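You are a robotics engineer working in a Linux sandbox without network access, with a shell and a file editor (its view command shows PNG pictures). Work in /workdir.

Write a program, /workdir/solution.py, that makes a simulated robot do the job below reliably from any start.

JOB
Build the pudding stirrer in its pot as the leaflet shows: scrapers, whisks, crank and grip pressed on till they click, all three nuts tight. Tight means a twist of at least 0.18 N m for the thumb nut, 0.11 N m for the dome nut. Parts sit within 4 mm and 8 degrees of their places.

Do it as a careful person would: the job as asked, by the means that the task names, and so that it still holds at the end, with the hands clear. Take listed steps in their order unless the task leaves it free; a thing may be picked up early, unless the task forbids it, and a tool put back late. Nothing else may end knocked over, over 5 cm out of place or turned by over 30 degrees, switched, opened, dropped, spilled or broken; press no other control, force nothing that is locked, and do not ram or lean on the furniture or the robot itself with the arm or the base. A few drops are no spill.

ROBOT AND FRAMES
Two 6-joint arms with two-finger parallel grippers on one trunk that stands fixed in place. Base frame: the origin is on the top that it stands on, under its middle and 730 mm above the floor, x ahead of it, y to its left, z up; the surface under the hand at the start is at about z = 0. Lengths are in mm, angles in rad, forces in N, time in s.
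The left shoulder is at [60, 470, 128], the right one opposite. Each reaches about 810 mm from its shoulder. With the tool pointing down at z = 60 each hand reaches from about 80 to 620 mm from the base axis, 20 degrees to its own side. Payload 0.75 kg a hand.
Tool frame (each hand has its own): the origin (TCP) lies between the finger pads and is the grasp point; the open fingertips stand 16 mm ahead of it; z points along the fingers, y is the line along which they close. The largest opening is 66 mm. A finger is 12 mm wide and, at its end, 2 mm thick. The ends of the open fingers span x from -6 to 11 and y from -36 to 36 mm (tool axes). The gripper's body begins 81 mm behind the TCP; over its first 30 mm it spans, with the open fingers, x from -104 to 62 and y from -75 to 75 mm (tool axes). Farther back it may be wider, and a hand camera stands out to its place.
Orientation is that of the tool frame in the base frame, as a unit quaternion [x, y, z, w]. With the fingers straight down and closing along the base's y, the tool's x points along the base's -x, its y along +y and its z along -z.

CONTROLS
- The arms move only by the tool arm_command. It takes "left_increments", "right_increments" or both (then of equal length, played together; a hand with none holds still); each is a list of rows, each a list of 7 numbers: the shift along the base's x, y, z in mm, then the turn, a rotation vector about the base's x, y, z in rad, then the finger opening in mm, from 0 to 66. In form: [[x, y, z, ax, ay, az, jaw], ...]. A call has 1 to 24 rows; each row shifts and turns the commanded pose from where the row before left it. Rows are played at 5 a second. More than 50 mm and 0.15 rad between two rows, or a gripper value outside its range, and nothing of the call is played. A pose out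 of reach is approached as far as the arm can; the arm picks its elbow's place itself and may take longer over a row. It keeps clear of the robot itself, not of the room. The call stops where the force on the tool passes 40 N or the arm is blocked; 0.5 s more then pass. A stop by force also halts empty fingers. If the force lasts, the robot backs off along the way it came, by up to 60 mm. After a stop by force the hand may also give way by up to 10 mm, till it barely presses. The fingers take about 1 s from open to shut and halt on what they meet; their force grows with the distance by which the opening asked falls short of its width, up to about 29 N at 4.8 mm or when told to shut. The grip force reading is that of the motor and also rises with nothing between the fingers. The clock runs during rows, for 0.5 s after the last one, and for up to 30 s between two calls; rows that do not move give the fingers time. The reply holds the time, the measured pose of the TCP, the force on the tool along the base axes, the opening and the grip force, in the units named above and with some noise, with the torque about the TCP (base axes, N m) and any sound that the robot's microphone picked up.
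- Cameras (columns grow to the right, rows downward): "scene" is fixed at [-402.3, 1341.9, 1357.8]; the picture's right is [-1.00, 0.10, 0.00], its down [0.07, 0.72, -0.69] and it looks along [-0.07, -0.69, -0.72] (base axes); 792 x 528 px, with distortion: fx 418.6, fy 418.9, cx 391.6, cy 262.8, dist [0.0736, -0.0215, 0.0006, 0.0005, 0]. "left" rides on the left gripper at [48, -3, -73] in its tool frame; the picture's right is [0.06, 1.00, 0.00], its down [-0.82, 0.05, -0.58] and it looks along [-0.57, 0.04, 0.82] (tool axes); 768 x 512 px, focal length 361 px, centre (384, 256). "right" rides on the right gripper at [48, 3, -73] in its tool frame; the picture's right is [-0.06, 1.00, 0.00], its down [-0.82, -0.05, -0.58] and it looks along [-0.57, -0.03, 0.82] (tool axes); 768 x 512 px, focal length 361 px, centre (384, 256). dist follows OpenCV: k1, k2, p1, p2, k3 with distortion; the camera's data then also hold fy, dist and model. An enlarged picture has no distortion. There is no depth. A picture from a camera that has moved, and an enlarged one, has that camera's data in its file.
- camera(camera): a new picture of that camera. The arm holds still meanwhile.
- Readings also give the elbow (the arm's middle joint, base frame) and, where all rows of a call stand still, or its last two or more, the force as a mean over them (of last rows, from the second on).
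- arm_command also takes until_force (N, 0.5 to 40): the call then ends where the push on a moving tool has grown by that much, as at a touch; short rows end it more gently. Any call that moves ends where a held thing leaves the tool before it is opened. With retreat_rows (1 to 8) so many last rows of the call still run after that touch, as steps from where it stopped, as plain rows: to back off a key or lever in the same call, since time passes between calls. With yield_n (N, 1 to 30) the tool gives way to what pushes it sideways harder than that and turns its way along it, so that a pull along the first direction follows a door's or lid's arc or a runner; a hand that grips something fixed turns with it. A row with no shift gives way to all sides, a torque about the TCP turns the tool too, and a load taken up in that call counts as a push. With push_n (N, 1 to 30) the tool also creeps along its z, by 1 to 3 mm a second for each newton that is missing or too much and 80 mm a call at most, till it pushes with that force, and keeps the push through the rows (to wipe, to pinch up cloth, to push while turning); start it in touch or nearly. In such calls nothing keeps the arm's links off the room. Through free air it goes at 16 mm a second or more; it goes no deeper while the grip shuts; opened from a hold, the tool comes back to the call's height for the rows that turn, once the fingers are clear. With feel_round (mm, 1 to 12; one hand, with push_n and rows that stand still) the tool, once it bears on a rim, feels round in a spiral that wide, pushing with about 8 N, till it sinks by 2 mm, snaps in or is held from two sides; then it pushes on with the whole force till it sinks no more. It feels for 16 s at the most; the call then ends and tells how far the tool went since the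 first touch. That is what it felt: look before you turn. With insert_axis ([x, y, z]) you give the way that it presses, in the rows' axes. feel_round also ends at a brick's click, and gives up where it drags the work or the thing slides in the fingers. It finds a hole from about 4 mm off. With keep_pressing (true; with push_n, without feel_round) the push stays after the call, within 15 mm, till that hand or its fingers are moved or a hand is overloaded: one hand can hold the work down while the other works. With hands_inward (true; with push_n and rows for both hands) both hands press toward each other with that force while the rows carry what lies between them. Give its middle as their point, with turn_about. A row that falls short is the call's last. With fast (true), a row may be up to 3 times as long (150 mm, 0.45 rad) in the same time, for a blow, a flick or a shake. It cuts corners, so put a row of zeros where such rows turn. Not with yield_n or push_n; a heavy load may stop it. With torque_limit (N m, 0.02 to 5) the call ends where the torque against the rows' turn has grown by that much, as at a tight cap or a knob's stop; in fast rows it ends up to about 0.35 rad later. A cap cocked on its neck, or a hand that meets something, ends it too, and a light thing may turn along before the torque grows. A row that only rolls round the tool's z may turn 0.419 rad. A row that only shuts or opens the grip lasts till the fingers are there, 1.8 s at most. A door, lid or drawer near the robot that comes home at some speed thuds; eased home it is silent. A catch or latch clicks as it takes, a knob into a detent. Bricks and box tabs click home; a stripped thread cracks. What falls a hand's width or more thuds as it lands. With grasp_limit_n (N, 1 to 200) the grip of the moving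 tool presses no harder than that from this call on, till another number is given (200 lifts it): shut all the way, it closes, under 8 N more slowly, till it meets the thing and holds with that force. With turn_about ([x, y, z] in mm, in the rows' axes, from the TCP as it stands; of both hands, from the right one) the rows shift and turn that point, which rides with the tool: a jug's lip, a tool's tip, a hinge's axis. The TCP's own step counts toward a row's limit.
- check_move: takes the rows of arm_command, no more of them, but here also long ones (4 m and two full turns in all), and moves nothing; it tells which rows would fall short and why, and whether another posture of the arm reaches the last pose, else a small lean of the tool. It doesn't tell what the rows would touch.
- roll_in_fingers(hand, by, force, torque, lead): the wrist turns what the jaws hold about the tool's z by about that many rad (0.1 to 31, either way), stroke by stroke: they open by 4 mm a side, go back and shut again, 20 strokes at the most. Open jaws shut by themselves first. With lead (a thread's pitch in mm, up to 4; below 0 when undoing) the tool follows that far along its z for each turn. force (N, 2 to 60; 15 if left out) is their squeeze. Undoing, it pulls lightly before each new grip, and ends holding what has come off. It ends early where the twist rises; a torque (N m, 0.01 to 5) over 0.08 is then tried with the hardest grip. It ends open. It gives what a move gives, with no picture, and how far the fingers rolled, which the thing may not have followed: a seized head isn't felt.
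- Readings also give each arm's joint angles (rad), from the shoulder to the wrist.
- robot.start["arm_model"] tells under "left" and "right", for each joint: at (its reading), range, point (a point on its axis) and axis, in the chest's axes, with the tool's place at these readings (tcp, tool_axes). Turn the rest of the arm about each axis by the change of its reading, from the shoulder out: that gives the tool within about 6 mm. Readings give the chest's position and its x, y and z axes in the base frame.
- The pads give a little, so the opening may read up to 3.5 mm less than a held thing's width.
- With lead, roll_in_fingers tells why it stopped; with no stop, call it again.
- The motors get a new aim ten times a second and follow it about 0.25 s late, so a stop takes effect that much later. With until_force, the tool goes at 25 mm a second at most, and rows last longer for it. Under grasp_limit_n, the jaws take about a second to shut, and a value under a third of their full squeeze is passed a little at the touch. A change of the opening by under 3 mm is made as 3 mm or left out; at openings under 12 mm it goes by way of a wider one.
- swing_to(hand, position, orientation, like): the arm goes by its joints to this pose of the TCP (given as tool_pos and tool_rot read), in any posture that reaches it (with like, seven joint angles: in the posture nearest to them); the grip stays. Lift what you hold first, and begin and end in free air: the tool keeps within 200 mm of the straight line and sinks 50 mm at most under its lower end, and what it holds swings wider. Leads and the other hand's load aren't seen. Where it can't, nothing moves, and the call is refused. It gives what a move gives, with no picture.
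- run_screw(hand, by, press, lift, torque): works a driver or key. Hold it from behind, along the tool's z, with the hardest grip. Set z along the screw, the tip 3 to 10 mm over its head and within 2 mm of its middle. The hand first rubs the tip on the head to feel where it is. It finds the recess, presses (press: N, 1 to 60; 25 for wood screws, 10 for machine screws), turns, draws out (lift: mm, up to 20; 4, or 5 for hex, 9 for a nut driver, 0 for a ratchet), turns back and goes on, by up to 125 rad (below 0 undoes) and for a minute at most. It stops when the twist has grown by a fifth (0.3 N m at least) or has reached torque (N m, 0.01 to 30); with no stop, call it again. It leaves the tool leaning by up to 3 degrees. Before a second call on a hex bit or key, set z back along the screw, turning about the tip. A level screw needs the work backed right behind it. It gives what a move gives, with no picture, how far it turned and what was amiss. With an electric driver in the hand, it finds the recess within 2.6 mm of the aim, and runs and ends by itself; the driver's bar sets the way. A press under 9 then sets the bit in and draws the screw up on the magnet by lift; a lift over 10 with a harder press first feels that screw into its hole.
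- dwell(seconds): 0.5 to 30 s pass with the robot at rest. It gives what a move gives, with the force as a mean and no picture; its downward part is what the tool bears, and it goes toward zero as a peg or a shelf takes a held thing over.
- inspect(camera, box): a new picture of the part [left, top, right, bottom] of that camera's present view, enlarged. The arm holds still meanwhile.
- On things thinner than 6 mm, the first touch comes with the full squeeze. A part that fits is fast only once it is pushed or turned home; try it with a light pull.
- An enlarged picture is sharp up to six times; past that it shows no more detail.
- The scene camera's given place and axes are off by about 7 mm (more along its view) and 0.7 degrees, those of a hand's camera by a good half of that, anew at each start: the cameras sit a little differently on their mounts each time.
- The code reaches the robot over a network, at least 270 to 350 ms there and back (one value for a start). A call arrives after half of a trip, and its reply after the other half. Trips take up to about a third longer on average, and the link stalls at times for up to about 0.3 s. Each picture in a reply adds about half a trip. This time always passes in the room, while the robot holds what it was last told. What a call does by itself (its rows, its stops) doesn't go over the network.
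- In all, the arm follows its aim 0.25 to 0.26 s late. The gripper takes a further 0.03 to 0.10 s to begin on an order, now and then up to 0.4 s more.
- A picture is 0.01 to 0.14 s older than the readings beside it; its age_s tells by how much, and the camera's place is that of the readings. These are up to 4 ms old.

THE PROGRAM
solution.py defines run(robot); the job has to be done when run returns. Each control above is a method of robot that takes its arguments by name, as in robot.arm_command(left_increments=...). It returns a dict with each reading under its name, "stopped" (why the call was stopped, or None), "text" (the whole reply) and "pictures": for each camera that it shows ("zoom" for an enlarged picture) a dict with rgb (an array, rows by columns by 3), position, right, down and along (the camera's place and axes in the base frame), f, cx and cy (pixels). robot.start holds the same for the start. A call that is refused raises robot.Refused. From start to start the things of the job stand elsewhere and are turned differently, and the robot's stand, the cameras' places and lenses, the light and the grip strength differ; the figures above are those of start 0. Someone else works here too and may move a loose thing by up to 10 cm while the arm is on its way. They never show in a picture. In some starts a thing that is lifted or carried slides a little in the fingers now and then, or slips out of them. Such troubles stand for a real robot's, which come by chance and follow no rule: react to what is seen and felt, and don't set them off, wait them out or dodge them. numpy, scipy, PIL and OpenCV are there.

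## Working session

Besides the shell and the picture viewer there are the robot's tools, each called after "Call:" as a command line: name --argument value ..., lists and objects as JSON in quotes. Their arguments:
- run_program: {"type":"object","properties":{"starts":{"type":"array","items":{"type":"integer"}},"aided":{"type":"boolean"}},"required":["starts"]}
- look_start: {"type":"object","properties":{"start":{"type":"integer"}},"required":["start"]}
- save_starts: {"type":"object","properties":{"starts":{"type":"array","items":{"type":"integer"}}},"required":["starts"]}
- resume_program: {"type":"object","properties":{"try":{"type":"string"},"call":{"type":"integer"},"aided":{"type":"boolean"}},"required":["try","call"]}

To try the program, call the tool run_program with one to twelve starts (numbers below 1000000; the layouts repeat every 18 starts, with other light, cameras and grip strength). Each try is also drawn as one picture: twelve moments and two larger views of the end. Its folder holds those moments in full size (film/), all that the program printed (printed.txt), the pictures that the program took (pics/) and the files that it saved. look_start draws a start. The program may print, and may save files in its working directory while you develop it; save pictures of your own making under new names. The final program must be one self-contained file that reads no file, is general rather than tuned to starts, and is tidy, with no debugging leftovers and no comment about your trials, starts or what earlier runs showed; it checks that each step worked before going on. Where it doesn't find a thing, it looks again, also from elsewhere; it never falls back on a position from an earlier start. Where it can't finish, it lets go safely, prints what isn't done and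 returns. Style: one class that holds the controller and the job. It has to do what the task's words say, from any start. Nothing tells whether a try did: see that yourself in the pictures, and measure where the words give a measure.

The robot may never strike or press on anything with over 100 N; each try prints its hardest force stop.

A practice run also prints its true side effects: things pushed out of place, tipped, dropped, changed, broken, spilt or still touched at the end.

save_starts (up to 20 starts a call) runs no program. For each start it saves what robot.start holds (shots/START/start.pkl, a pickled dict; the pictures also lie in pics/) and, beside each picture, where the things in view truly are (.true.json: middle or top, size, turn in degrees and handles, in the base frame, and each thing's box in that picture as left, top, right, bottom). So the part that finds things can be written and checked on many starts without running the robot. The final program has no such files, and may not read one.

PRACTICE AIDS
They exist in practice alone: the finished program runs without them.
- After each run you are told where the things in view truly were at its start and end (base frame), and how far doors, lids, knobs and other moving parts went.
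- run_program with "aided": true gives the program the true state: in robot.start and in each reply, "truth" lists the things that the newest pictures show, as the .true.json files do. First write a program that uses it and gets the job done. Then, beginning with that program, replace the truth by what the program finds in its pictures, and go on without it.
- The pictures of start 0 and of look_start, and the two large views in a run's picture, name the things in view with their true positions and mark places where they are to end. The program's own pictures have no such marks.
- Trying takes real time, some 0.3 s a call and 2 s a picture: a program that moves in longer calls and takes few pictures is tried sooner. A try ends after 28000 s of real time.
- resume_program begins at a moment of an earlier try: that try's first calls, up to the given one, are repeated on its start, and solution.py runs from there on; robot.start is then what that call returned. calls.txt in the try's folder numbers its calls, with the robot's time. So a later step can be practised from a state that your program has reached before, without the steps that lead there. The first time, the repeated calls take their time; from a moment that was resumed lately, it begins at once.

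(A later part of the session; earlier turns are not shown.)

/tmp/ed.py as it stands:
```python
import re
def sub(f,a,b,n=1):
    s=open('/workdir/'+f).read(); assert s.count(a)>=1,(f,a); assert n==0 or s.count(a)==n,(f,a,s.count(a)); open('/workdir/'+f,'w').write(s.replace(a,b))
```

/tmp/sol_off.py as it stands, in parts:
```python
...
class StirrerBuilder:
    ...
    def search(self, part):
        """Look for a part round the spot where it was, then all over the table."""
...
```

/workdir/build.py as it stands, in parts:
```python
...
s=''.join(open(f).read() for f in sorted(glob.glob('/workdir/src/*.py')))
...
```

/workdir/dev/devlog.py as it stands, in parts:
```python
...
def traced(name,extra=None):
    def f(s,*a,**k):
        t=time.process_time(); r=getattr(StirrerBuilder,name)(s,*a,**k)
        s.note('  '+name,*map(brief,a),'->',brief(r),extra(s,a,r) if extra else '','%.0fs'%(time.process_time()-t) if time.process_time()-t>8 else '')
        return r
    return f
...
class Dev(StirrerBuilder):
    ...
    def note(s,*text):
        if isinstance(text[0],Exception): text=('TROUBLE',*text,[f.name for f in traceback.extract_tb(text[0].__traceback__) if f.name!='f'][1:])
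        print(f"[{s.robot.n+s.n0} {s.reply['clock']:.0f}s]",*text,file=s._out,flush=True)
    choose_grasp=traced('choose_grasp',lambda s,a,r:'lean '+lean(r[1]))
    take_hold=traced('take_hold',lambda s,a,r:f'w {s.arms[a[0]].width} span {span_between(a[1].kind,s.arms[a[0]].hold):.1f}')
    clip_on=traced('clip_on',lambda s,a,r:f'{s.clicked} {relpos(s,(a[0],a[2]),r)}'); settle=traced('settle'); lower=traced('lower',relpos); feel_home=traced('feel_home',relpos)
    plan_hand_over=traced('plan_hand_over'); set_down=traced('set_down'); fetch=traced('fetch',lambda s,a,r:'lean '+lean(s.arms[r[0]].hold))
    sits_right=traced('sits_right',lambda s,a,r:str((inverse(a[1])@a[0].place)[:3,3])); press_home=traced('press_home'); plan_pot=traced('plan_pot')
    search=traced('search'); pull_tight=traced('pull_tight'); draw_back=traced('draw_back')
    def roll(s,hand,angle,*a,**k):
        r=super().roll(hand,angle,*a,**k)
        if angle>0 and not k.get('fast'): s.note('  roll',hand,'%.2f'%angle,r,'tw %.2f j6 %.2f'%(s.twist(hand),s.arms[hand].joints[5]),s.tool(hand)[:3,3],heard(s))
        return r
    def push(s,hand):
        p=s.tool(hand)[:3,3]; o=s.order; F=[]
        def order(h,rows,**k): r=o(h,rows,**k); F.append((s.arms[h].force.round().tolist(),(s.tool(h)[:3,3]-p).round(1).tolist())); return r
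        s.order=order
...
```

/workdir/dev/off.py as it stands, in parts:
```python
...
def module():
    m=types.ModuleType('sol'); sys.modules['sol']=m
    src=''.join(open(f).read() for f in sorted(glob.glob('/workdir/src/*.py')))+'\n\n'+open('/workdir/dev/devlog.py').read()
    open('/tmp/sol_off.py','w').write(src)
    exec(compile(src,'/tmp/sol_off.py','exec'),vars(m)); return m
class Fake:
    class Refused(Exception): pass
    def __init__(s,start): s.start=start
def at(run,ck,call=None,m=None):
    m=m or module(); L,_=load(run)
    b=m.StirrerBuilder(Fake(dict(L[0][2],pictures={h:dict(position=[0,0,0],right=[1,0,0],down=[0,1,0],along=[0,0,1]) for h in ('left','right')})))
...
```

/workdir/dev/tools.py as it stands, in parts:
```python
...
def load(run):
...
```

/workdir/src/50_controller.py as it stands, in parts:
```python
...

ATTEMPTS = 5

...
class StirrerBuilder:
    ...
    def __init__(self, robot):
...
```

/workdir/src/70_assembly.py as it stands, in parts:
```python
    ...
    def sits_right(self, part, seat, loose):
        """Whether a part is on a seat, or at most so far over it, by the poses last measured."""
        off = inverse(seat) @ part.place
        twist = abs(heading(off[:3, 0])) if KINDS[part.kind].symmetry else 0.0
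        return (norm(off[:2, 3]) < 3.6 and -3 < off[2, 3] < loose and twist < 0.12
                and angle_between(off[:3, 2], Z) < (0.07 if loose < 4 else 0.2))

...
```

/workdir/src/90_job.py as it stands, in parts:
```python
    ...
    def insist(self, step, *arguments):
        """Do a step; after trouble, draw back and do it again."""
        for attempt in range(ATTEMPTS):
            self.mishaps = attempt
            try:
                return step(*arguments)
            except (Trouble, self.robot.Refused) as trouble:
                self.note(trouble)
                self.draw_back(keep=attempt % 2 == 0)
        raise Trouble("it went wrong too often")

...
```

```bash
cd /workdir && sed -n '/STEP 13/,/STEP 14/p' runs/045_start202/out.txt | grep -v "fit [^d]\|close \|roll\|wind" | cut -c1-230 | head -100
```

```text
[1137 2660s] === STEP 13 dome nut
[1149 2686s]     fit dome nut [333, 334, 335] 0.65 at [ 169.65 -411.91   19.3 ] d [-0.01 -0.74 -0.76] r [ 2.  -4.8 -3.5] tilt 179.5 yaw -2.0
[1149 2686s]   choose_grasp dome nut . -> (right,T[ 174.9 -408.2  25. ],45.60) lean 10 
[1151 2691s]     fit dome nut [336] 0.76 at [ 170.91 -412.22   19.18] d [ 1.02 -0.31  0.25] r [-0.1  1.   0. ] tilt 178.3 yaw 21.5
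[1158 2704s]   settle right T[ 174.9 -408.2  25. ] [ 4.5  0.  11. ] -> 5.31  
[1159 2706s]   take_hold right dome nut -> None w 0.0 span 16.2 
[1160 2709s] TROUBLE the dome nut has slipped out of the fingers ['put_on', 'fetch', 'pick', 'play', 'order']
[1163 2714s]   draw_back -> None  
[1177 2753s]     fit dome nut [340, 341, 342] 0.62 at [ 167.06 -413.06   20.55] d [-6.15 -2.74  0.55] r [ -1.2   1.2 -11.4] tilt 178.6 yaw 11.0
[1177 2753s]   choose_grasp dome nut . -> (right,T[ 172.6 -409.5  26.6],45.59) lean 11 
[1179 2761s]     fit dome nut [343] 0.74 at [ 167.33 -414.01   20.41] d [ 0.14 -0.95 -0.2 ] r [-0.1  0.5  0. ] tilt 178.5 yaw 34.0
[1186 2773s]   settle right T[ 172.6 -409.5  26.6] [ 4.5  0.  11. ] -> 5.62  
[1187 2775s]   take_hold right dome nut -> None w 7.4 span 25.6 
[1188 2777s] TROUBLE the dome nut has slipped out of the fingers ['put_on', 'fetch', 'pick', 'play', 'order']
[1191 2782s]   draw_back -> None  
[1205 2821s]     fit dome nut [347, 348, 349] 0.58 at [ 164.18 -411.25   20.76] d [-5.26 -0.96  0.77] r [ -0.4  -0.  -11.9] tilt 177.9 yaw 22.7
[1205 2821s]   choose_grasp dome nut . -> (right,T[ 172.1 -407.6  24.5],45.60) lean 23 
[1207 2828s]     fit dome nut [350] 0.72 at [ 164.06 -412.2    19.87] d [-0.18 -1.17 -0.32] r [-0.1  0.5  0. ] tilt 176.4 yaw -5.2
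[1210 2834s]   settle right T[ 172.1 -407.6  24.5] [ 4.5  0.  11. ] -> 0.67  
[1211 2835s]   take_hold right dome nut -> None w 24.4 span 25.6 
[1213 2838s]     fit dome nut [351] 0.45 at [ 169.34 -411.46   68.66] d [-0.93 -1.29 -0.23] r [-0.   1.6  0.1] tilt 176.7 yaw -5.2
[1213 2838s]     fit dome nut [351] 0.45 at [ 169.35 -411.45   68.64] d [-0.91 -1.28 -0.2 ] r [-0.   1.7  0. ] tilt 176.8 yaw -5.1
[1213 2838s]     fit dome nut [351] 0.49 at [ 169.36 -411.67   69.6 ] d [-1.48 -1.56 -1.59] r [ 0.8 -4.8  0. ] tilt 171.4 yaw -5.3
[1213 2838s]     fit dome nut [351] 0.42 at [ 169.35 -411.52   69.61] d [-0.39 -1.28 -1.17] r [-0.1 -3.  -0.4] tilt 174.5 yaw -4.6
[1213 2838s]     fit dome nut [351] 0.42 at [ 169.32 -411.68   69.44] d [-0.58 -0.86 -1.08] r [-3.5 -4.3  0.1] tilt 173.2 yaw -6.0
[1213 2838s]     fit dome nut [351] 0.55 at [ 168.61 -411.94   69.89] d [-1.11 -1.4  -1.81] r [ 0.1 -2.7  0.3] tilt 162.1 yaw -7.1
[1213 2838s]     fit dome nut [351] 0.55 at [ 168.62 -412.     70.16] d [-0.98 -1.48 -2.05] r [ 0.6 -2.6 -0.1] tilt 162.1 yaw -6.4
[1213 2838s]     fit dome nut [351] 0.39 at [ 168.87 -410.81   64.95] d [-2.48 -0.62 -1.84] r [-0.1 -0.2 -0.4] tilt 175.2 yaw -4.9
[1213 2838s]     fit dome nut [351] 0.48 at [ 169.39 -411.5    68.27] d [-0.73 -1.67 -4.72] r [1.8 3.8 0.3] tilt 179.2 yaw -4.6
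[1213 2838s]     fit dome nut [351] 0.40 at [ 169.03 -410.74   65.56] d [-2.37 -0.65 -2.55] r [ 0.1 -5.3  0. ] tilt 176.5 yaw -5.0
[1213 2838s]     fit dome nut [351] 0.44 at [ 169.44 -411.53   68.91] d [-0.64 -1.33 -5.53] r [-0.1 -2.4 -0.6] tilt 173.9 yaw -4.5
[1213 2838s]     fit dome nut [351] 0.30 at [ 165.47 -411.91   63.18] d [-0.53 -0.34  0.93] r [0.  1.1 0.5] tilt 165.8 yaw -6.7
[1213 2838s]     fit dome nut [351] 0.34 at [ 164.09 -413.32   59.75] d [-1.92  0.1   2.93] r [ -6.7 -13.6  -3.3] tilt 149.6 yaw -10.3
[1213 2838s]     fit dome nut [351] 0.36 at [ 165.75 -412.11   57.31] d [-2.19 -0.71  1.54] r [-0.3  0.2 -1.2] tilt 175.2 yaw -4.2
[1213 2838s]     fit dome nut [351] 0.34 at [ 165.87 -412.12   55.73] d [-1.54 -0.63  3.49] r [-2.   8.4 -0.4] tilt 173.4 yaw -5.4
[1213 2838s]     fit dome nut [351] 0.33 at [ 165.85 -411.9    58.33] d [-1.61 -0.5   0.56] r [-0.5 -3.  -1.4] tilt 174.1 yaw -3.7
[1213 2838s]     fit dome nut [351] 0.36 at [ 165.94 -412.16   56.28] d [-1.94  0.21  2.49] r [-7.1 -0.7 -0.8] tilt 168.1 yaw -5.9
[1213 2838s]     fit dome nut [351] 0.32 at [ 164.24 -413.08   58.63] d [-0.76 -0.92  0.72] r [-0.1  1.1 -0.9] tilt 165.6 yaw -5.5
[1213 2838s]     fit dome nut [351] 0.32 at [ 164.82 -412.65   55.49] d [-3.17 -0.65  2.91] r [-2.2 -3.  -0.6] tilt 161.3 yaw -7.6
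[1213 2838s]   plan_hand_over right . -> (T[360.  0. 190.],T[-0. -0. 18.5],44)  
[1216 2846s]     fit dome nut [352] 0.55 at [360.63   4.59 171.71] d [-0.15 -0.06 -0.09] r [-0.1  0.3 -0.7] tilt 55.7 yaw -43.9
[1219 2850s]     fit dome nut [353, 354] 0.46 at [360.77   3.74 171.45] d [-0.08  0.53 -1.81] r [-0.4 -5.6 -2.7] tilt 50.1 yaw -49.1
[1219 2850s]     fit dome nut [353, 354] 0.45 at [360.73   3.58 171.37] d [ 0.05  0.36 -1.91] r [-0.3 -5.2 -1.1] tilt 50.5 yaw -47.9
[1219 2850s]     fit dome nut [353, 354] 0.44 at [361.02   4.03 171.47] d [-0.27  0.73 -1.69] r [-1.7 -6.8 -5.1] tilt 49.1 yaw -50.0
[1219 2850s]     fit dome nut [353, 354] 0.43 at [360.75   3.61 172.09] d [-0.14  0.24 -2.03] r [-0.  -8.7 -0.5] tilt 58.4 yaw -42.2
[1219 2850s]     fit dome nut [353, 354] 0.45 at [360.85   3.97 171.5 ] d [-0.73  0.72 -2.66] r [ -1.6 -17.7  -4. ] tilt 49.5 yaw -49.5
[1219 2850s]     fit dome nut [353, 354] 0.44 at [360.93   3.58 171.1 ] d [ 0.34  0.37 -1.13] r [-0.4  4.  -2.5] tilt 48.2 yaw -49.7
[1219 2850s]     fit dome nut [353, 354] 0.45 at [361.04   4.13 171.32] d [ 0.06  0.66 -0.65] r [-5.7  4.  -0.9] tilt 48.1 yaw -43.2
[1219 2850s]     fit dome nut [353, 354] 0.43 at [360.45   5.37 171.82] d [-0.81  1.03 -5.46] r [-0.5 -7.4 -3.9] tilt 48.4 yaw -50.8
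[1219 2850s]     fit dome nut [353, 354] 0.47 at [360.91   4.99 171.39] d [-0.56  0.96 -6.06] r [-5.9 -9.1 -1.6] tilt 46.6 yaw -44.7
[1219 2850s]     fit dome nut [353, 354] 0.33 at [360.54   6.   172.76] d [-0.66  0.61 -4.45] r [-0.3 -6.2 -1.7] tilt 60.9 yaw -40.7
[1219 2850s]     fit dome nut [353, 354] 0.43 at [360.76   3.81 172.18] d [-0.3   0.36 -6.87] r [-0.8 -9.1 -0.7] tilt 58.0 yaw -41.8
[1219 2850s]     fit dome nut [353, 354] 0.34 at [359.59   9.73 170.94] d [-1.36  2.   -1.77] r [-0.5 -8.7 -4.2] tilt 35.6 yaw -56.0
[1219 2850s]     fit dome nut [353, 354] 0.53 at [359.55   9.79 169.75] d [-1.03  1.6  -3.45] r [ -2.9 -20.3   0.2] tilt 23.8 yaw -54.8
[1219 2850s]     fit dome nut [353, 354] 0.31 at [360.56  17.63 172.33] d [-2.63  0.94  1.51] r [-0.6 -8.8 -3.7] tilt 46.9 yaw -51.3
[1219 2850s]     fit dome nut [353, 354] 0.29 at [360.38  17.43 172.37] d [-3.09  1.47  0.75] r [ -3.9 -12.8  -3.3] tilt 42.9 yaw -49.7
[1219 2850s]     fit dome nut [353, 354] 0.27 at [360.25  15.5  172.7 ] d [-0.78  0.74  0.46] r [-0.  -1.4 -0.3] tilt 65.7 yaw -35.2
[1219 2850s]     fit dome nut [353, 354] 0.28 at [359.67  12.9  174.73] d [ 0.76  1.02 -1.15] r [ 1.9 18.9 -0.3] tilt 86.0 yaw -8.7
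[1219 2850s]     fit dome nut [353, 354] 0.28 at [360.25  14.33 172.35] d [-2.44  0.71 -1.16] r [ 0.  -0.7  0. ] tilt 43.5 yaw -51.3
[1219 2850s]     fit dome nut [353, 354] 0.40 at [360.84  10.85 169.39] d [-0.35  1.48 -6.49] r [ -6.7 -14.5  -5.3] tilt 30.3 yaw -52.1
[1223 2860s]   settle left T[360.2 17.9 183.3] [ 4.5  0.  11. ] -> 0.29  
[1224 2861s]   take_hold left dome nut -> None w 27.0 span 25.6 
[1228 2865s]     fit dome nut [355, 356] 0.38 at [362.36   5.05 170.04] d [-1.65 -0.05 -0.43] r [ 0.2 -0.2 -0.3] tilt 50.0 yaw -48.7
[1228 2865s]     fit dome nut [355, 356] 0.43 at [362.19   5.68 171.31] d [-1.54 -0.6  -1.74] r [ 0.3 -0.2  0.6] tilt 50.1 yaw -49.8
[1228 2865s]     fit dome nut [355, 356] 0.43 at [362.01   5.74 171.42] d [-1.62 -0.61 -1.86] r [ 0.5  1.3 -0. ] tilt 50.2 yaw -49.4
[1228 2865s]     fit dome nut [355, 356] 0.36 at [361.85   5.12 170.44] d [-1.75 -0.23 -1.64] r [ 0.6 -5.3 -0.4] tilt 50.5 yaw -50.6
[1228 2865s]     fit dome nut [355, 356] 0.37 at [361.74   5.88 170.55] d [-1.56 -0.55 -2.29] r [-3.5 -5.8 -0.4] tilt 46.3 yaw -52.1
[1228 2865s]     fit dome nut [355, 356] 0.40 at [362.44   6.66 171.7 ] d [-1.11 -0.53 -1.81] r [-1.   3.3 -1.6] tilt 49.4 yaw -45.6
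[1228 2865s]     fit dome nut [355, 356] 0.40 at [362.28   6.8  171.73] d [-0.97 -0.55 -1.94] r [-1.8  3.4 -0.2] tilt 49.0 yaw -47.8
[1228 2865s]     fit dome nut [355, 356] 0.29 at [362.95   3.46 166.71] d [-1.42  1.55 -2.02] r [ 0.5 -4.1  0.1] tilt 50.7 yaw -47.8
[1228 2865s]     fit dome nut [355, 356] 0.33 at [362.58   5.41 166.7 ] d [ 1.97  2.04 -2.79] r [ -3.8 -22.   -0.4] tilt 50.8 yaw -45.1
[1228 2865s]     fit dome nut [355, 356] 0.30 at [360.83   1.7  167.68] d [-1.34 -0.47 -2.17] r [ 0.1 -1.   0.4] tilt 50.2 yaw -53.3
[1228 2865s]     fit dome nut [355, 356] 0.43 at [362.05   6.15 167.8 ] d [-1.49  0.03 -5.48] r [-13.4  -7.5   0.3] tilt 36.4 yaw -55.2
[1228 2865s]     fit dome nut [355, 356] 0.32 at [362.56   3.43 167.05] d [ 1.11  0.9  -0.78] r [-0.9 -9.4 -2.3] tilt 52.5 yaw -41.2
[1228 2865s]     fit dome nut [355, 356] 0.32 at [364.19   3.85 169.22] d [ 0.36  0.71 -2.  ] r [  5.4 -15.4  -0. ] tilt 60.8 yaw -37.5
[1228 2865s]     fit dome nut [355, 356] 0.33 at [360.97  -3.02 163.81] d [ 0.9  -0.57 -0.26] r [-0.  -5.1  0. ] tilt 50.3 yaw -47.7
[1228 2865s]     fit dome nut [355, 356] 0.30 at [362.23   4.06 166.33] d [ 2.1   1.68 -6.65] r [ -2.3 -20.5  -1. ] tilt 51.5 yaw -43.7
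[1228 2865s]     fit dome nut [355, 356] 0.31 at [359.67  -3.87 162.67] d [ 0.27 -0.41  0.24] r [-0.7 -2.2  0.7] tilt 49.2 yaw -53.6
[1228 2865s]     fit dome nut [355, 356] 0.29 at [361.13  -2.19 164.11] d [ 1.59 -0.42 -1.98] r [ -0.9 -18.6   0.7] tilt 49.7 yaw -48.4
[1228 2865s]     fit dome nut [355, 356] 0.29 at [363.67  -0.22 165.13] d [-0.17  0.42 -1.83] r [ 0.4 -7.6  1. ] tilt 54.0 yaw -45.1
[1228 2865s]     fit dome nut [355, 356] 0.34 at [364.97   5.24 165.08] d [ 0.35  1.87 -4.82] r [-12.  -19.8  -1.6] tilt 47.8 yaw -47.2
[1229 2873s]   fetch dome nut . -> (left,T[ 0.  0. 13.3]) lean 0 
[1232 2878s]     fit dome nut [358] 0.42 at [172.99 -26.43 155.74] d [-0.55 -0.09  0.53] r [-0.2  1.  -0. ] tilt 2.1 yaw -137.3
[1232 2878s]     fit dome nut [358] 0.41 at [173.14 -26.3  155.67] d [-0.58 -0.01  0.59] r [-0.7  1.7 -0. ] tilt 2.4 yaw -137.4
[1232 2878s]     fit dome nut [358] 0.43 at [174.02 -23.68 157.63] d [ 0.96 -0.29 -1.16] r [-10.5   6.5   0. ] tilt 11.3 yaw -137.7
[1232 2878s]     fit dome nut [358] 0.43 at [173.21 -25.73 155.42] d [-0.29  0.11 -0.34] r [-1.  -3.6  1. ] tilt 8.4 yaw -138.5
[1232 2878s]     fit dome nut [358] 0.42 at [173.83 -25.   156.29] d [ 0.53 -0.1  -1.19] r [-6.6 -5.   1.1] tilt 8.7 yaw -138.2
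[1232 2878s]     fit dome nut [358] 0.44 at [172.94 -26.28 157.82] d [ 0.49 -0.23 -0.31] r [-0.5  1.4 -0.6] tilt 9.6 yaw -137.1
[1232 2878s]     fit dome nut [358] 0.56 at [174.85 -24.42 159.35] d [ 1.97 -0.35 -1.55] r [-14.1   0.6  -2.4] tilt 16.3 yaw -135.6
[1232 2878s]     fit dome nut [358] 0.39 at [173.36 -29.65 152.55] d [-3.1  -0.27 -1.31] r [ 0.6 -3.   0.1] tilt 3.3 yaw -137.4
[1232 2878s]     fit dome nut [358] 0.46 at [174.21 -26.03 157.48] d [ 1.2  -0.4  -6.02] r [-9.1 -8.3  0.7] tilt 10.8 yaw -137.7
[1232 2878s]     fit dome nut [358] 0.35 at [173.57 -28.81 151.91] d [-3.1  -0.07 -1.91] r [-0.6 -5.4  0.8] tilt 6.7 yaw -138.3
[1232 2878s]     fit dome nut [358] 0.44 at [174.06 -27.02 154.1 ] d [-1.36  0.11 -4.08] r [-4.4 -5.9  0.8] tilt 6.7 yaw -138.0
[1232 2878s]     fit dome nut [358] 0.39 at [172.95 -28.97 153.99] d [-2.25 -0.83 -1.51] r [-0.9  1.8 -1. ] tilt 9.1 yaw -136.7
[1232 2878s]     fit dome nut [358] 0.42 at [173.89 -26.34 157.13] d [ 0.14 -0.65 -4.55] r [-8.7  1.8  0.7] tilt 11.4 yaw -138.7
[1232 2878s]     fit dome nut [358] 0.35 at [171.   -24.82 145.95] d [ 2.21 -1.27  0.4 ] r [ 0.7 -3.9  0.1] tilt 4.1 yaw -137.5
[1232 2878s]     fit dome nut [358] 0.36 at [169.91 -26.49 146.75] d [ 2.34 -1.49 -0.07] r [  7.9 -12.6  -0.2] tilt 15.4 yaw -137.7
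[1232 2878s]     fit dome nut [358] 0.30 at [170.87 -24.55 145.44] d [ 0.67 -1.49 -0.21] r [-0.2 -0.1  0.4] tilt 12.0 yaw -138.2
[1232 2878s]     fit dome nut [358] 0.35 at [170.18 -24.87 145.84] d [ 1.16 -3.04 -0.66] r [-4.8 -3.8  0.9] tilt 8.8 yaw -138.2
[1232 2878s]     fit dome nut [358] 0.35 at [170.97 -24.81 147.83] d [ 1.59 -1.3  -0.35] r [0.8 5.2 0.9] tilt 6.3 yaw -138.3
```

```bash
cd /workdir && sed -n '/STEP 13/,/STEP 14/p' runs/045_start202/out.txt | grep -v "fit \|close \|roll\|wind" | cut -c1-230 | sed -n '19,50p'; echo; sed -n '/STEP 15/,$p' runs/045_start209/out.txt | grep -v "fit [^cgp]\|close \|roll\|wind" | cut -c1-200 | head -50
```

```text
[1235 2886s]   settle left T[176.3 -27.2 143.7] [-0.29  1.48 13.12] -> 0.49  
[1238 2889s]   lower left T[173.9 -25.4 114.8] -> 13.33 [-1.14 -1.16 15.54] ['stopped in row 2 (left hand): the force on the tool changed by as much as w'] 
[1240 2908s]   feel_home left T[173.9 -25.4 114.8] 8 -> 11.64 [-1.37 -2.14 11.64] [] 
[1240 2908s] TROUBLE the dome nut does not go down onto its seat ['put_on', 'thread_on', 'slide_on', 'slide_down']
[1241 2913s]   draw_back -> None  
[1248 2931s]   fetch dome nut . -> (left,T[ 0.  0. 13.3]) lean 18 
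[1258 2957s]   settle left T[177. -26.4 141.2] [ 0.19  1.52 10.94] -> 0.10  
[1260 2959s]   lower left T[173.7 -25.7 114.7] -> 15.19 [-0.37  0.28 15.19] ['stopped in row 3 (left hand): the force on the tool changed by as much as w'] 
[1262 2978s]   feel_home left T[173.7 -25.7 114.7] 8 -> 13.64 [-0.45  0.02 13.64] [] 
[1262 2978s] TROUBLE the dome nut does not go down onto its seat ['put_on', 'thread_on', 'slide_on', 'slide_down']
[1265 2985s]   lower left T[310. 50.  0.] 6.00 -> 10.40 [-4.76  0.45 10.75] ['stopped in row 3 (left hand): the force on the tool changed by as much as w'] 
[1267 2989s]   set_down left left -> None  
[1268 2993s]   draw_back -> None  
[1290 3050s]   choose_grasp dome nut . -> (left,T[303.9 46.8 20.7],45.59) lean 1 
[1294 3062s]   settle left T[303.9 46.8 20.7] [ 4.5  0.  11. ] -> 1.08  
[1295 3063s]   take_hold left dome nut -> None w 24.4 span 25.6 
[1297 3066s]   fetch dome nut . -> (left,T[ 0.  0. 13.3]) lean 1 
[1314 3113s]   settle left T[174.4 -23.8 150.1] [-0.1   0.18 19.3 ] -> 0.49  
[1317 3117s]   lower left T[174.5 -24. 114.8] -> 10.46 [ 0.09 -1.34 10.58] ['stopped in row 3 (left hand): the force on the tool changed by as much as w'] 
[1319 3136s]   feel_home left T[174.5 -24. 114.8] 8 -> 9.78 [ 0.26 -1.31  9.78] [] 
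[1329 3161s]   sits_right dome nut T[174.5 -24. 115. ] 12.00 -> True [0.23 0.55 7.95] 
[1345 3196s]   settle right T[179.3 -91.5 133.1] [ 4.5  0.  11. ] -> 0.91  
[1358 3222s]   settle left T[174.4 -25.6 144.8] [ 4.5  0.  11. ] 0.80 0.80 4 -> 0.56  
[1370 3249s]   settle left T[174.1 -25.2 144. ] [ 4.5  0.  11. ] 0.80 0.80 4 -> 0.62  
[1380 3272s]   settle left T[174.2 -25.2 142.9] [ 4.5  0.  11. ] 0.80 0.80 4 -> 0.62  
[1393 3302s]   settle left T[174. -25. 141.7] [ 4.5  0.  11. ] 0.80 0.80 4 -> 1.43  
[1406 3334s]   settle left T[174.5 -25.3 140.7] [ 4.5  0.  11. ] 0.80 0.80 4 -> 1.19  
[1418 3363s]   settle left T[174.4 -25.1 139.8] [ 4.5  0.  11. ] 0.80 0.80 4 -> 0.63  
[1427 3386s]   settle left T[174. -24.9 138.5] [ 4.5  0.  11. ] 0.80 0.80 4 -> 0.64  
[1438 3411s]   settle left T[173.2 -25.4 137.4] [ 4.5  0.  11. ] 0.80 0.80 4 -> 0.26  
[1453 3432s]   settle left T[177.4 -22.4 137.7] [ 4.5  0.  11. ] 0.80 0.80 4 -> 0.99  
[1459 3439s]   pull_tight left dome nut 0.11 -> True  

[1501 3533s] === STEP 15 crank's turn
[1507 3544s]     fit group [443, 444, 445] 0.68 at [179.46   0.3    0.37] d [-0.2  -0.3  -0.01] r [-0.1  0.1  0. ] tilt 0.6 yaw -90.6
[1515 3566s]     fit group [446, 447, 448] 0.51 at [177.67  -1.01 100.18] d [-1.82  0.4   0.46] r [ 0.1 -0.4 -1.2] tilt 1.3 yaw -105.7
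[1515 3566s]     fit group [446, 447, 448] 0.51 at [177.75  -0.96 100.26] d [-0.65  0.1   0.49] r [ 0.2 -0.3  0.9] tilt 1.2 yaw -105.8
[1515 3566s]     fit group [446, 447, 448] 0.47 at [177.61  -0.93  99.53] d [ 0.58  0.34 -0.06] r [ 0.  -0.4  0.2] tilt 1.4 yaw 90.4
[1515 3566s]     fit group [446, 447, 448] 0.47 at [177.69  -0.52  99.54] d [0.44 0.32 0.2 ] r [ 0.8 -0.6  0.6] tilt 0.8 yaw 111.1
[1515 3566s]     fit group [446, 447, 448] 0.46 at [177.71  -0.48  99.52] d [-0.32  0.64  0.39] r [ 0.8 -0.6  2. ] tilt 0.7 yaw 80.5
[1517 3572s]     fit group [449] 0.66 at [177.23  -1.63 100.22] d [-0.32 -0.49  0.21] r [-0.5  0.2  0.3] tilt 1.6 yaw -105.5
[1519 3577s]   settle right T[163.4 -50.3 151.9] [ 4.5  0.  11. ] -> 0.89  
[1533 3609s]     fit group [450, 451, 452] 0.59 at [180.37   0.36   0.05] d [ 0.69 -0.02 -0.32] r [ 0.1 -0.2  0.1] tilt 0.8 yaw -90.5
[1541 3632s]     fit group [453, 454, 455] 0.57 at [179.65  -0.64 101.15] d [6.44 0.31 1.05] r [ 0.3 -0.1  9.9] tilt 1.0 yaw -83.9
[1543 3637s]     fit group [456] 0.71 at [179.79  -1.47 100.17] d [ 0.15 -0.45 -0.57] r [-0.8 -0.1  0.1] tilt 1.7 yaw -83.8
[1545 3642s]   settle right T[188. -52.7 152.6] [ 4.5  0.  11. ] -> 0.74  
[1559 3673s]     fit group [457, 458, 459] 0.61 at [180.04   0.57   0.35] d [-0.29  0.19  0.29] r [ 0.   0.1 -0. ] tilt 0.7 yaw -90.5
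[1567 3696s]     fit group [460, 461, 462] 0.53 at [176.49  -1.5  100.32] d [-1.14 -0.62 -0.7 ] r [-0.8  0.   3.4] tilt 1.6 yaw -86.8
[1567 3696s]     fit group [460, 461, 462] 0.54 at [176.48  -1.56 100.29] d [ 1.01 -0.7  -0.72] r [-0.8 -0.  -0.1] tilt 1.6 yaw -86.8
[1567 3696s]     fit group [460, 461, 462] 0.49 at [176.42  -0.61  99.75] d [ 0.57 -0.29 -1.41] r [0.6 0.3 1.1] tilt 0.4 yaw 77.6
[1567 3696s]     fit group [460, 461, 462] 0.49 at [176.41  -0.58  99.74] d [-0.98 -0.4  -1.38] r [0.6 0.3 4. ] tilt 0.4 yaw 92.2
[1567 3696s]     fit group [460, 461, 462] 0.50 at [176.47  -0.75  99.74] d [-0.1  -0.33 -1.5 ] r [ 0.4  0.1 -1.5] tilt 0.6 yaw 97.0
[1569 3702s]     fit group [463] 0.71 at [176.24  -2.13 100.2 ] d [-0.23 -0.52 -0.03] r [-0.1  0.1 -0.1] tilt 1.7 yaw -86.9
[1575 3715s]   settle right T[180.5 -52.7 152.4] [ 4.5  0.  11. ] -> 0.33  
[1588 3744s]     fit group [464, 465, 466] 0.61 at [179.91   0.73   0.26] d [-0.19  0.25 -0.08] r [-0.1 -0.1 -0.1] tilt 0.8 yaw -90.6
[1596 3768s]     fit group [467, 468, 469] 0.53 at [176.28  -1.66 100.13] d [-0.17 -0.46 -0.11] r [ 0.1  0.1 -0.5] tilt 1.7 yaw -91.4
[1596 3768s]     fit group [467, 468, 469] 0.53 at [176.27  -1.66 100.12] d [-0.51 -0.45 -0.12] r [ 0.1  0.1 -1.1] tilt 1.7 yaw -91.4
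[1596 3768s]     fit group [467, 468, 469] 0.50 at [176.38  -0.7   99.51] d [-0.1  -0.12  0.07] r [1.4 0.2 0.6] tilt 0.5 yaw 89.7
[1596 3768s]     fit group [467, 468, 469] 0.50 at [176.3   -0.74  99.47] d [ 0.42 -0.13 -0.1 ] r [ 1.3  0.3 -0.4] tilt 0.5 yaw 78.3
[1596 3768s]     fit group [467, 468, 469] 0.49 at [176.42  -0.65  99.49] d [-0.26 -0.18  0.06] r [1.5 0.2 1. ] tilt 0.6 yaw 101.7
[1596 3768s] done 94s real, cpu 194
[1598 3778s]   draw_back -> None  
[1599 3778s] TRUTH [('pot', 180, 0, 52, -91, 0), ('paddle', 177, -1, 66, -92, 0), ('lid', 127, 2, 86, 89, 0), ('lid', 233, 1, 86, -90, 0), ('bridge', 179, -1, 86, 89, 0), ('bush', 178, -1, 92, -177, 0
```

```bash
cd /workdir && cat > /tmp/s2.py <<'EOF'
import sys,re,collections; sys.path.insert(0,'/workdir/dev')
from off import *
W=collections.defaultdict(list)
for run in sorted(glob.glob('runs/04[235]_start*')):
    L,_=load(run); lines=open(run+'/out.txt').read().splitlines()
    for i,l in enumerate(lines):
        g=re.match(r'\[(\d+) \d+s\]\s+fetch (.*) \. -> \((\w+),.* lean (\d+)',l)
        if g:
            n=int(g[1]); r=[x[2] for x in L[:n+1] if 'left_width' in x[2]][-1]
            nxt=next((x for x in lines[i+1:] if 'TROUBLE' in x or 'done' in x),'')
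            sc=[float(re.search(r'\] (\d\.\d\d) at',x)[1]) for x in lines[:i] if ' fit ' in x and x.startswith('[') and n-2<=int(x[1:].split()[0])<=n]
            W[g[2]].append((r[g[3]+'_width'],int(g[4]),max(sc) if sc else 0,'X:'+nxt.split('TROUBLE')[1][5:45].split('[')[0] if 'TROUBLE' in nxt else ''))
for k,v in W.items():
    ok=[x for x in v if not x[3]]
    print(k,len(v),'w',np.percentile([x[0] for x in ok],[0,10,50,90,100]),'lean',np.percentile([x[1] for x in ok],[50,90,100]),'score',np.percentile([x[2] for x in ok if x[2]],[0,10,50]))
    for x in v:
        if x[3]: print('     ',x)
EOF
python3 /tmp/s2.py
```

```text
paddle 25 w [8.8 8.8 8.9 9.  9. ] lean [ 0.   1.8 11. ] score [0.43 0.5  0.58]
      (8.8, 0, 0.69, 'X:paddle has slipped out of the fingers ')
      (8.9, 0, 0.6, 'X:paddle has slipped out of the fingers ')
scraper 45 w [12.1 12.2 12.2 12.3 12.4] lean [11. 12. 12.] score [0.55 0.68 0.78]
      (12.2, 11, 0.68, 'X:scraper has missed its peg ')
whisk 42 w [13.2 13.3 13.4 13.6 13.7] lean [0. 1. 1.] score [0.57 0.61 0.68]
bridge 22 w [31.1 31.2 31.3 31.4 31.4] lean [0. 0. 1.] score [0.79 0.8  0.86]
      (31.2, 0, 0.89, 'X:bridge has slipped out of the fingers ')
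bush 23 w [29.2 29.6 30.4 30.8 30.8] lean [ 0.  1. 13.] score [0.51 0.73 0.81]
      (29.6, 18, 0.5, 'X:bush does not go down onto its seat ')
      (29.6, 18, 0.72, 'X:bush does not go down onto its seat ')
thumb nut 42 w [25.3 25.3 25.7 26.  26.2] lean [ 1. 25. 27.] score [0.54 0.58 0.67]
      (25.8, 0, 0.72, 'X:pot has been moved ')
      (25.8, 0, 0.39, 'X:thumb nut does not sit right ')
      (25.9, 25, 0.72, 'X:thumb nut is nowhere to be seen ')
lid 40 w [20.6 20.6 20.7 20.8 20.9] lean [ 1.  1. 11.] score [0.58 0.66 0.71]
      (20.7, 0, 0.74, 'X:thing is in the way of the right hand ')
      (20.7, 0, 0.58, 'X:lid is nowhere to be seen ')
      (20.7, 1, 0.82, 'X:lid does not go down onto the rim ')
      (20.7, 1, 0.82, 'X:lid does not go down onto the rim ')
crank 18 w [21.9 22.  22.1 22.2 22.2] lean [1. 2. 2.] score [0.74 0.76 0.81]
dome nut 21 w [24.2  24.27 24.6  24.8  25.  ] lean [ 1. 16. 23.] score [0.62 0.64 0.74]
      (24.5, 0, 0.75, 'X:dome nut does not sit right ')
      (27.0, 0, 0.43, 'X:dome nut does not go down onto its seat ')
      (27.0, 18, 0.65, 'X:dome nut does not go down onto its seat ')
grip 21 w [24.3  24.97 25.1  25.2  25.2 ] lean [11. 26. 26.] score [0.55 0.63 0.71]
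      (25.0, 11, 0.7, 'X:crank has been moved ')
      (25.0, 0, 0.67, 'X:left hand cannot reach ')
      (24.3, 22, 0.59, 'X:grip has missed its peg ')
```

```bash
cd /workdir && cat > /tmp/e3.py <<'EOF'
import sys; sys.path.insert(0,'/tmp')
from ed import sub
sub('src/50_controller.py','ATTEMPTS = 5','ATTEMPTS = 8')
sub('src/90_job.py','self.mishaps = attempt','self.mishaps = min(attempt, 3)')
sub('src/70_assembly.py','-3 < off[2, 3] < loose','-1 - loose < off[2, 3] < loose')
sub('dev/off.py','''    def __init__(s,start): s.start=start
''','''    def __init__(s,start): s.start=start
    def check_move(s,**k): return {'text':''}
''')
sub('dev/devlog.py',"search=traced('search');","search=traced('search'); permits=traced('permits');")
EOF
python3 /tmp/e3.py; python3 build.py dev/full.py; cat src/62_finding.py
```

```text
    # ------------------------------------------------------------ finding parts

    def spots(self):
        """Points spread over all of the table that the hands reach."""
        points = np.array(list(product(range(-60, 661, 20), range(-640, 641, 20), [12.0])))
        reach = np.min([norm((points - arm.base[:3, 3])[:, :2]) for arm in self.arms.values()], axis=0)
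        return points[(reach > 110) & (reach < 680)]

    def screens(self):
        """The large things that hide parts of the table."""
        return self.fixtures + [(BODIES[part.kind], part.place) for part in self.parts if part.kind == "pot"]

    def overviews(self, spots):
        """Pictures from high up, enough of them to show each of some spots three times."""
        random, options, chosen, views = self.random, [], [], []
        screens = self.screens()
        while len(options) < 500:
            hand, target, yaw = random.choice(HANDS), random.choice(spots), random.uniform(-np.pi, np.pi)
            eye = target + random.uniform(300, 430) * unit(Z - random.uniform(0.05, 0.6) * level(yaw))
            tool = self.looking_at(hand, target, eye, row=115)
            joints = joints_for(self.arms[hand], tool)
            if easy(joints) and tool[0, 3] > 110 and tool[2, 3] > 215 and abs(joints[5]) < 1.8:
                view = SimpleNamespace(pose=tool @ self.arms[hand].mount, f=FOCAL, centre=PICTURE / 2,
                                       fingers=[(fingers(OPEN), tool)])
                options.append(SimpleNamespace(hand=str(hand), tool=tool, joints=joints, seen=shown(view, spots, screens)))
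        wanted = np.ones(len(spots))
        while options and len(chosen) < 26:
            best = max(options, key=lambda each: each.seen @ wanted)
            if best.seen @ wanted < 0.012 * len(spots):
                break
            options = [each for each in options if each is not best]
            if self.is_free(best.hand, best.joints, self.obstacles(), 40.0):
                chosen.append(best)
                options = [each for each in options if norm((each.tool - best.tool)[:3, 3]) > 45]
                wanted[best.seen] *= 0.4 * (wanted[best.seen] > 0.2)
        for hand, arm in self.arms.items():
            stops = [each for each in chosen if each.hand == hand]
            while stops:
                best = min(stops, key=lambda each: np.abs((each.joints - arm.joints) / JOINT_STEP).max())
                stops = [each for each in stops if each is not best]
                self.park(OTHER[hand])
                arm.jaw = arm.jaw if arm.held else OPEN
                self.travel(hand, best.tool, rest=2)
                views.append(self.photograph(hand))
        return views

    def survey(self, leaflet):
        """Find the boards and all parts, and level the calibrated frame on the table."""
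        self.supports = [(TABLE, pose())]
        self.fixtures = [(LEAFLET, leaflet), (WALL_BEHIND_LEAFLET, shift(leaflet[0, 3])), (TRUNK, pose())]
        self.fixtures += [(ARM_FOOT, shift(*arm.shoulder[:2, 3])) for arm in self.arms.values()]
        spots, views = np.array([spot for spot in self.spots() if spot[0] > 50]), []
        for _ in range(3):
            views += self.overviews(spots)
            field = evidence(views, spots, self.fixtures)
            finds = candidates(field, ["pot"], self.supports)[:1] + candidates(field, BOARDS, self.supports)[:2]
            if len(finds) == 3 and min(find.score for find in finds) > LIKELY:
                break
        else:
            raise Trouble("the pot and the two boards are not to be seen")
        motion = levelling(np.vstack([apply(find.place, oblong(200, 200, 0)) for find in finds]))
        for arm in self.arms.values():
            arm.base = motion @ arm.base
        for view in views:
            view.pose, view.fingers = motion @ view.pose, [(body, motion @ place) for body, place in view.fingers]
        pot, *boards = [shift(*(motion @ find.place)[:2, 3]) @ turn(heading(find.place[:3, 0]) * Z) for find in finds]
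        self.supports += [(BODIES[find.kind], board) for find, board in zip(finds[1:], boards)]
        self.parts = [Part("pot", facing(pot, -Y))]
        self.find_parts(evidence(views, spots, self.screens()))

    def find_parts(self, field):
        """Take each loose part to be where it shows best; those in doubt are then looked at closely."""
        doubtful = []
        for kind in [kind for kind in LOOKS if kind in KINDS and kind != "pot"]:
            finds = candidates(field, [kind], self.supports, self.obstacles())
            rivals = finds[LOOKS[kind].count:][:2]
            for k in range(LOOKS[kind].count):
                self.parts.append(Part(kind, finds[k].place if k < len(finds) else shift(z=-300)))
                if k >= len(finds) or finds[k].score < max([0.45] + [find.score for find in rivals]) + 0.15:
                    doubtful.append((self.parts[-1], rivals))
        for part, rivals in doubtful:
            self.insist(lambda: self.measure(part) or self.found_among(part, rivals) or self.search(part))
        self.stands = [(BULKS["bridge"], self.the("bridge").place)]

    def apart_from(self, part):
        """The placed bodies that neither are a part nor rest on it."""
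        return self.obstacles(part, *(other for each in self.parts if each.base is part for other in self.members(each)))

    def found_among(self, part, finds):
        """Look closely at some candidates for a part; tells whether one of them has turned out to be it."""
        last = part.place
        for find in finds:
            if not overlaps(part.kind, find.place, self.apart_from(part)):
                self.put(part, facing(find.place, last[:3, 0]) if KINDS[part.kind].symmetry == 2 else find.place)
                if self.measure(part):
                    return True
                self.put(part, last)
        return False

    def search(self, part):
        """Look for a part round the spot where it was, then all over the table."""
        spots, screens = self.spots(), self.fixtures if part.kind == "pot" else self.screens()
        for radius in (130, 260, np.inf, np.inf):
            near = spots[norm((spots - part.place[:3, 3])[:, :2]) < radius]
            views = self.overviews(near) if len(near) else []
            if views and self.found_among(part, candidates(evidence(views, near, screens), [part.kind], self.supports,
                                                           self.apart_from(part))[:3]):
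                return
        raise Trouble(f"the {part.kind} is nowhere to be seen")
```

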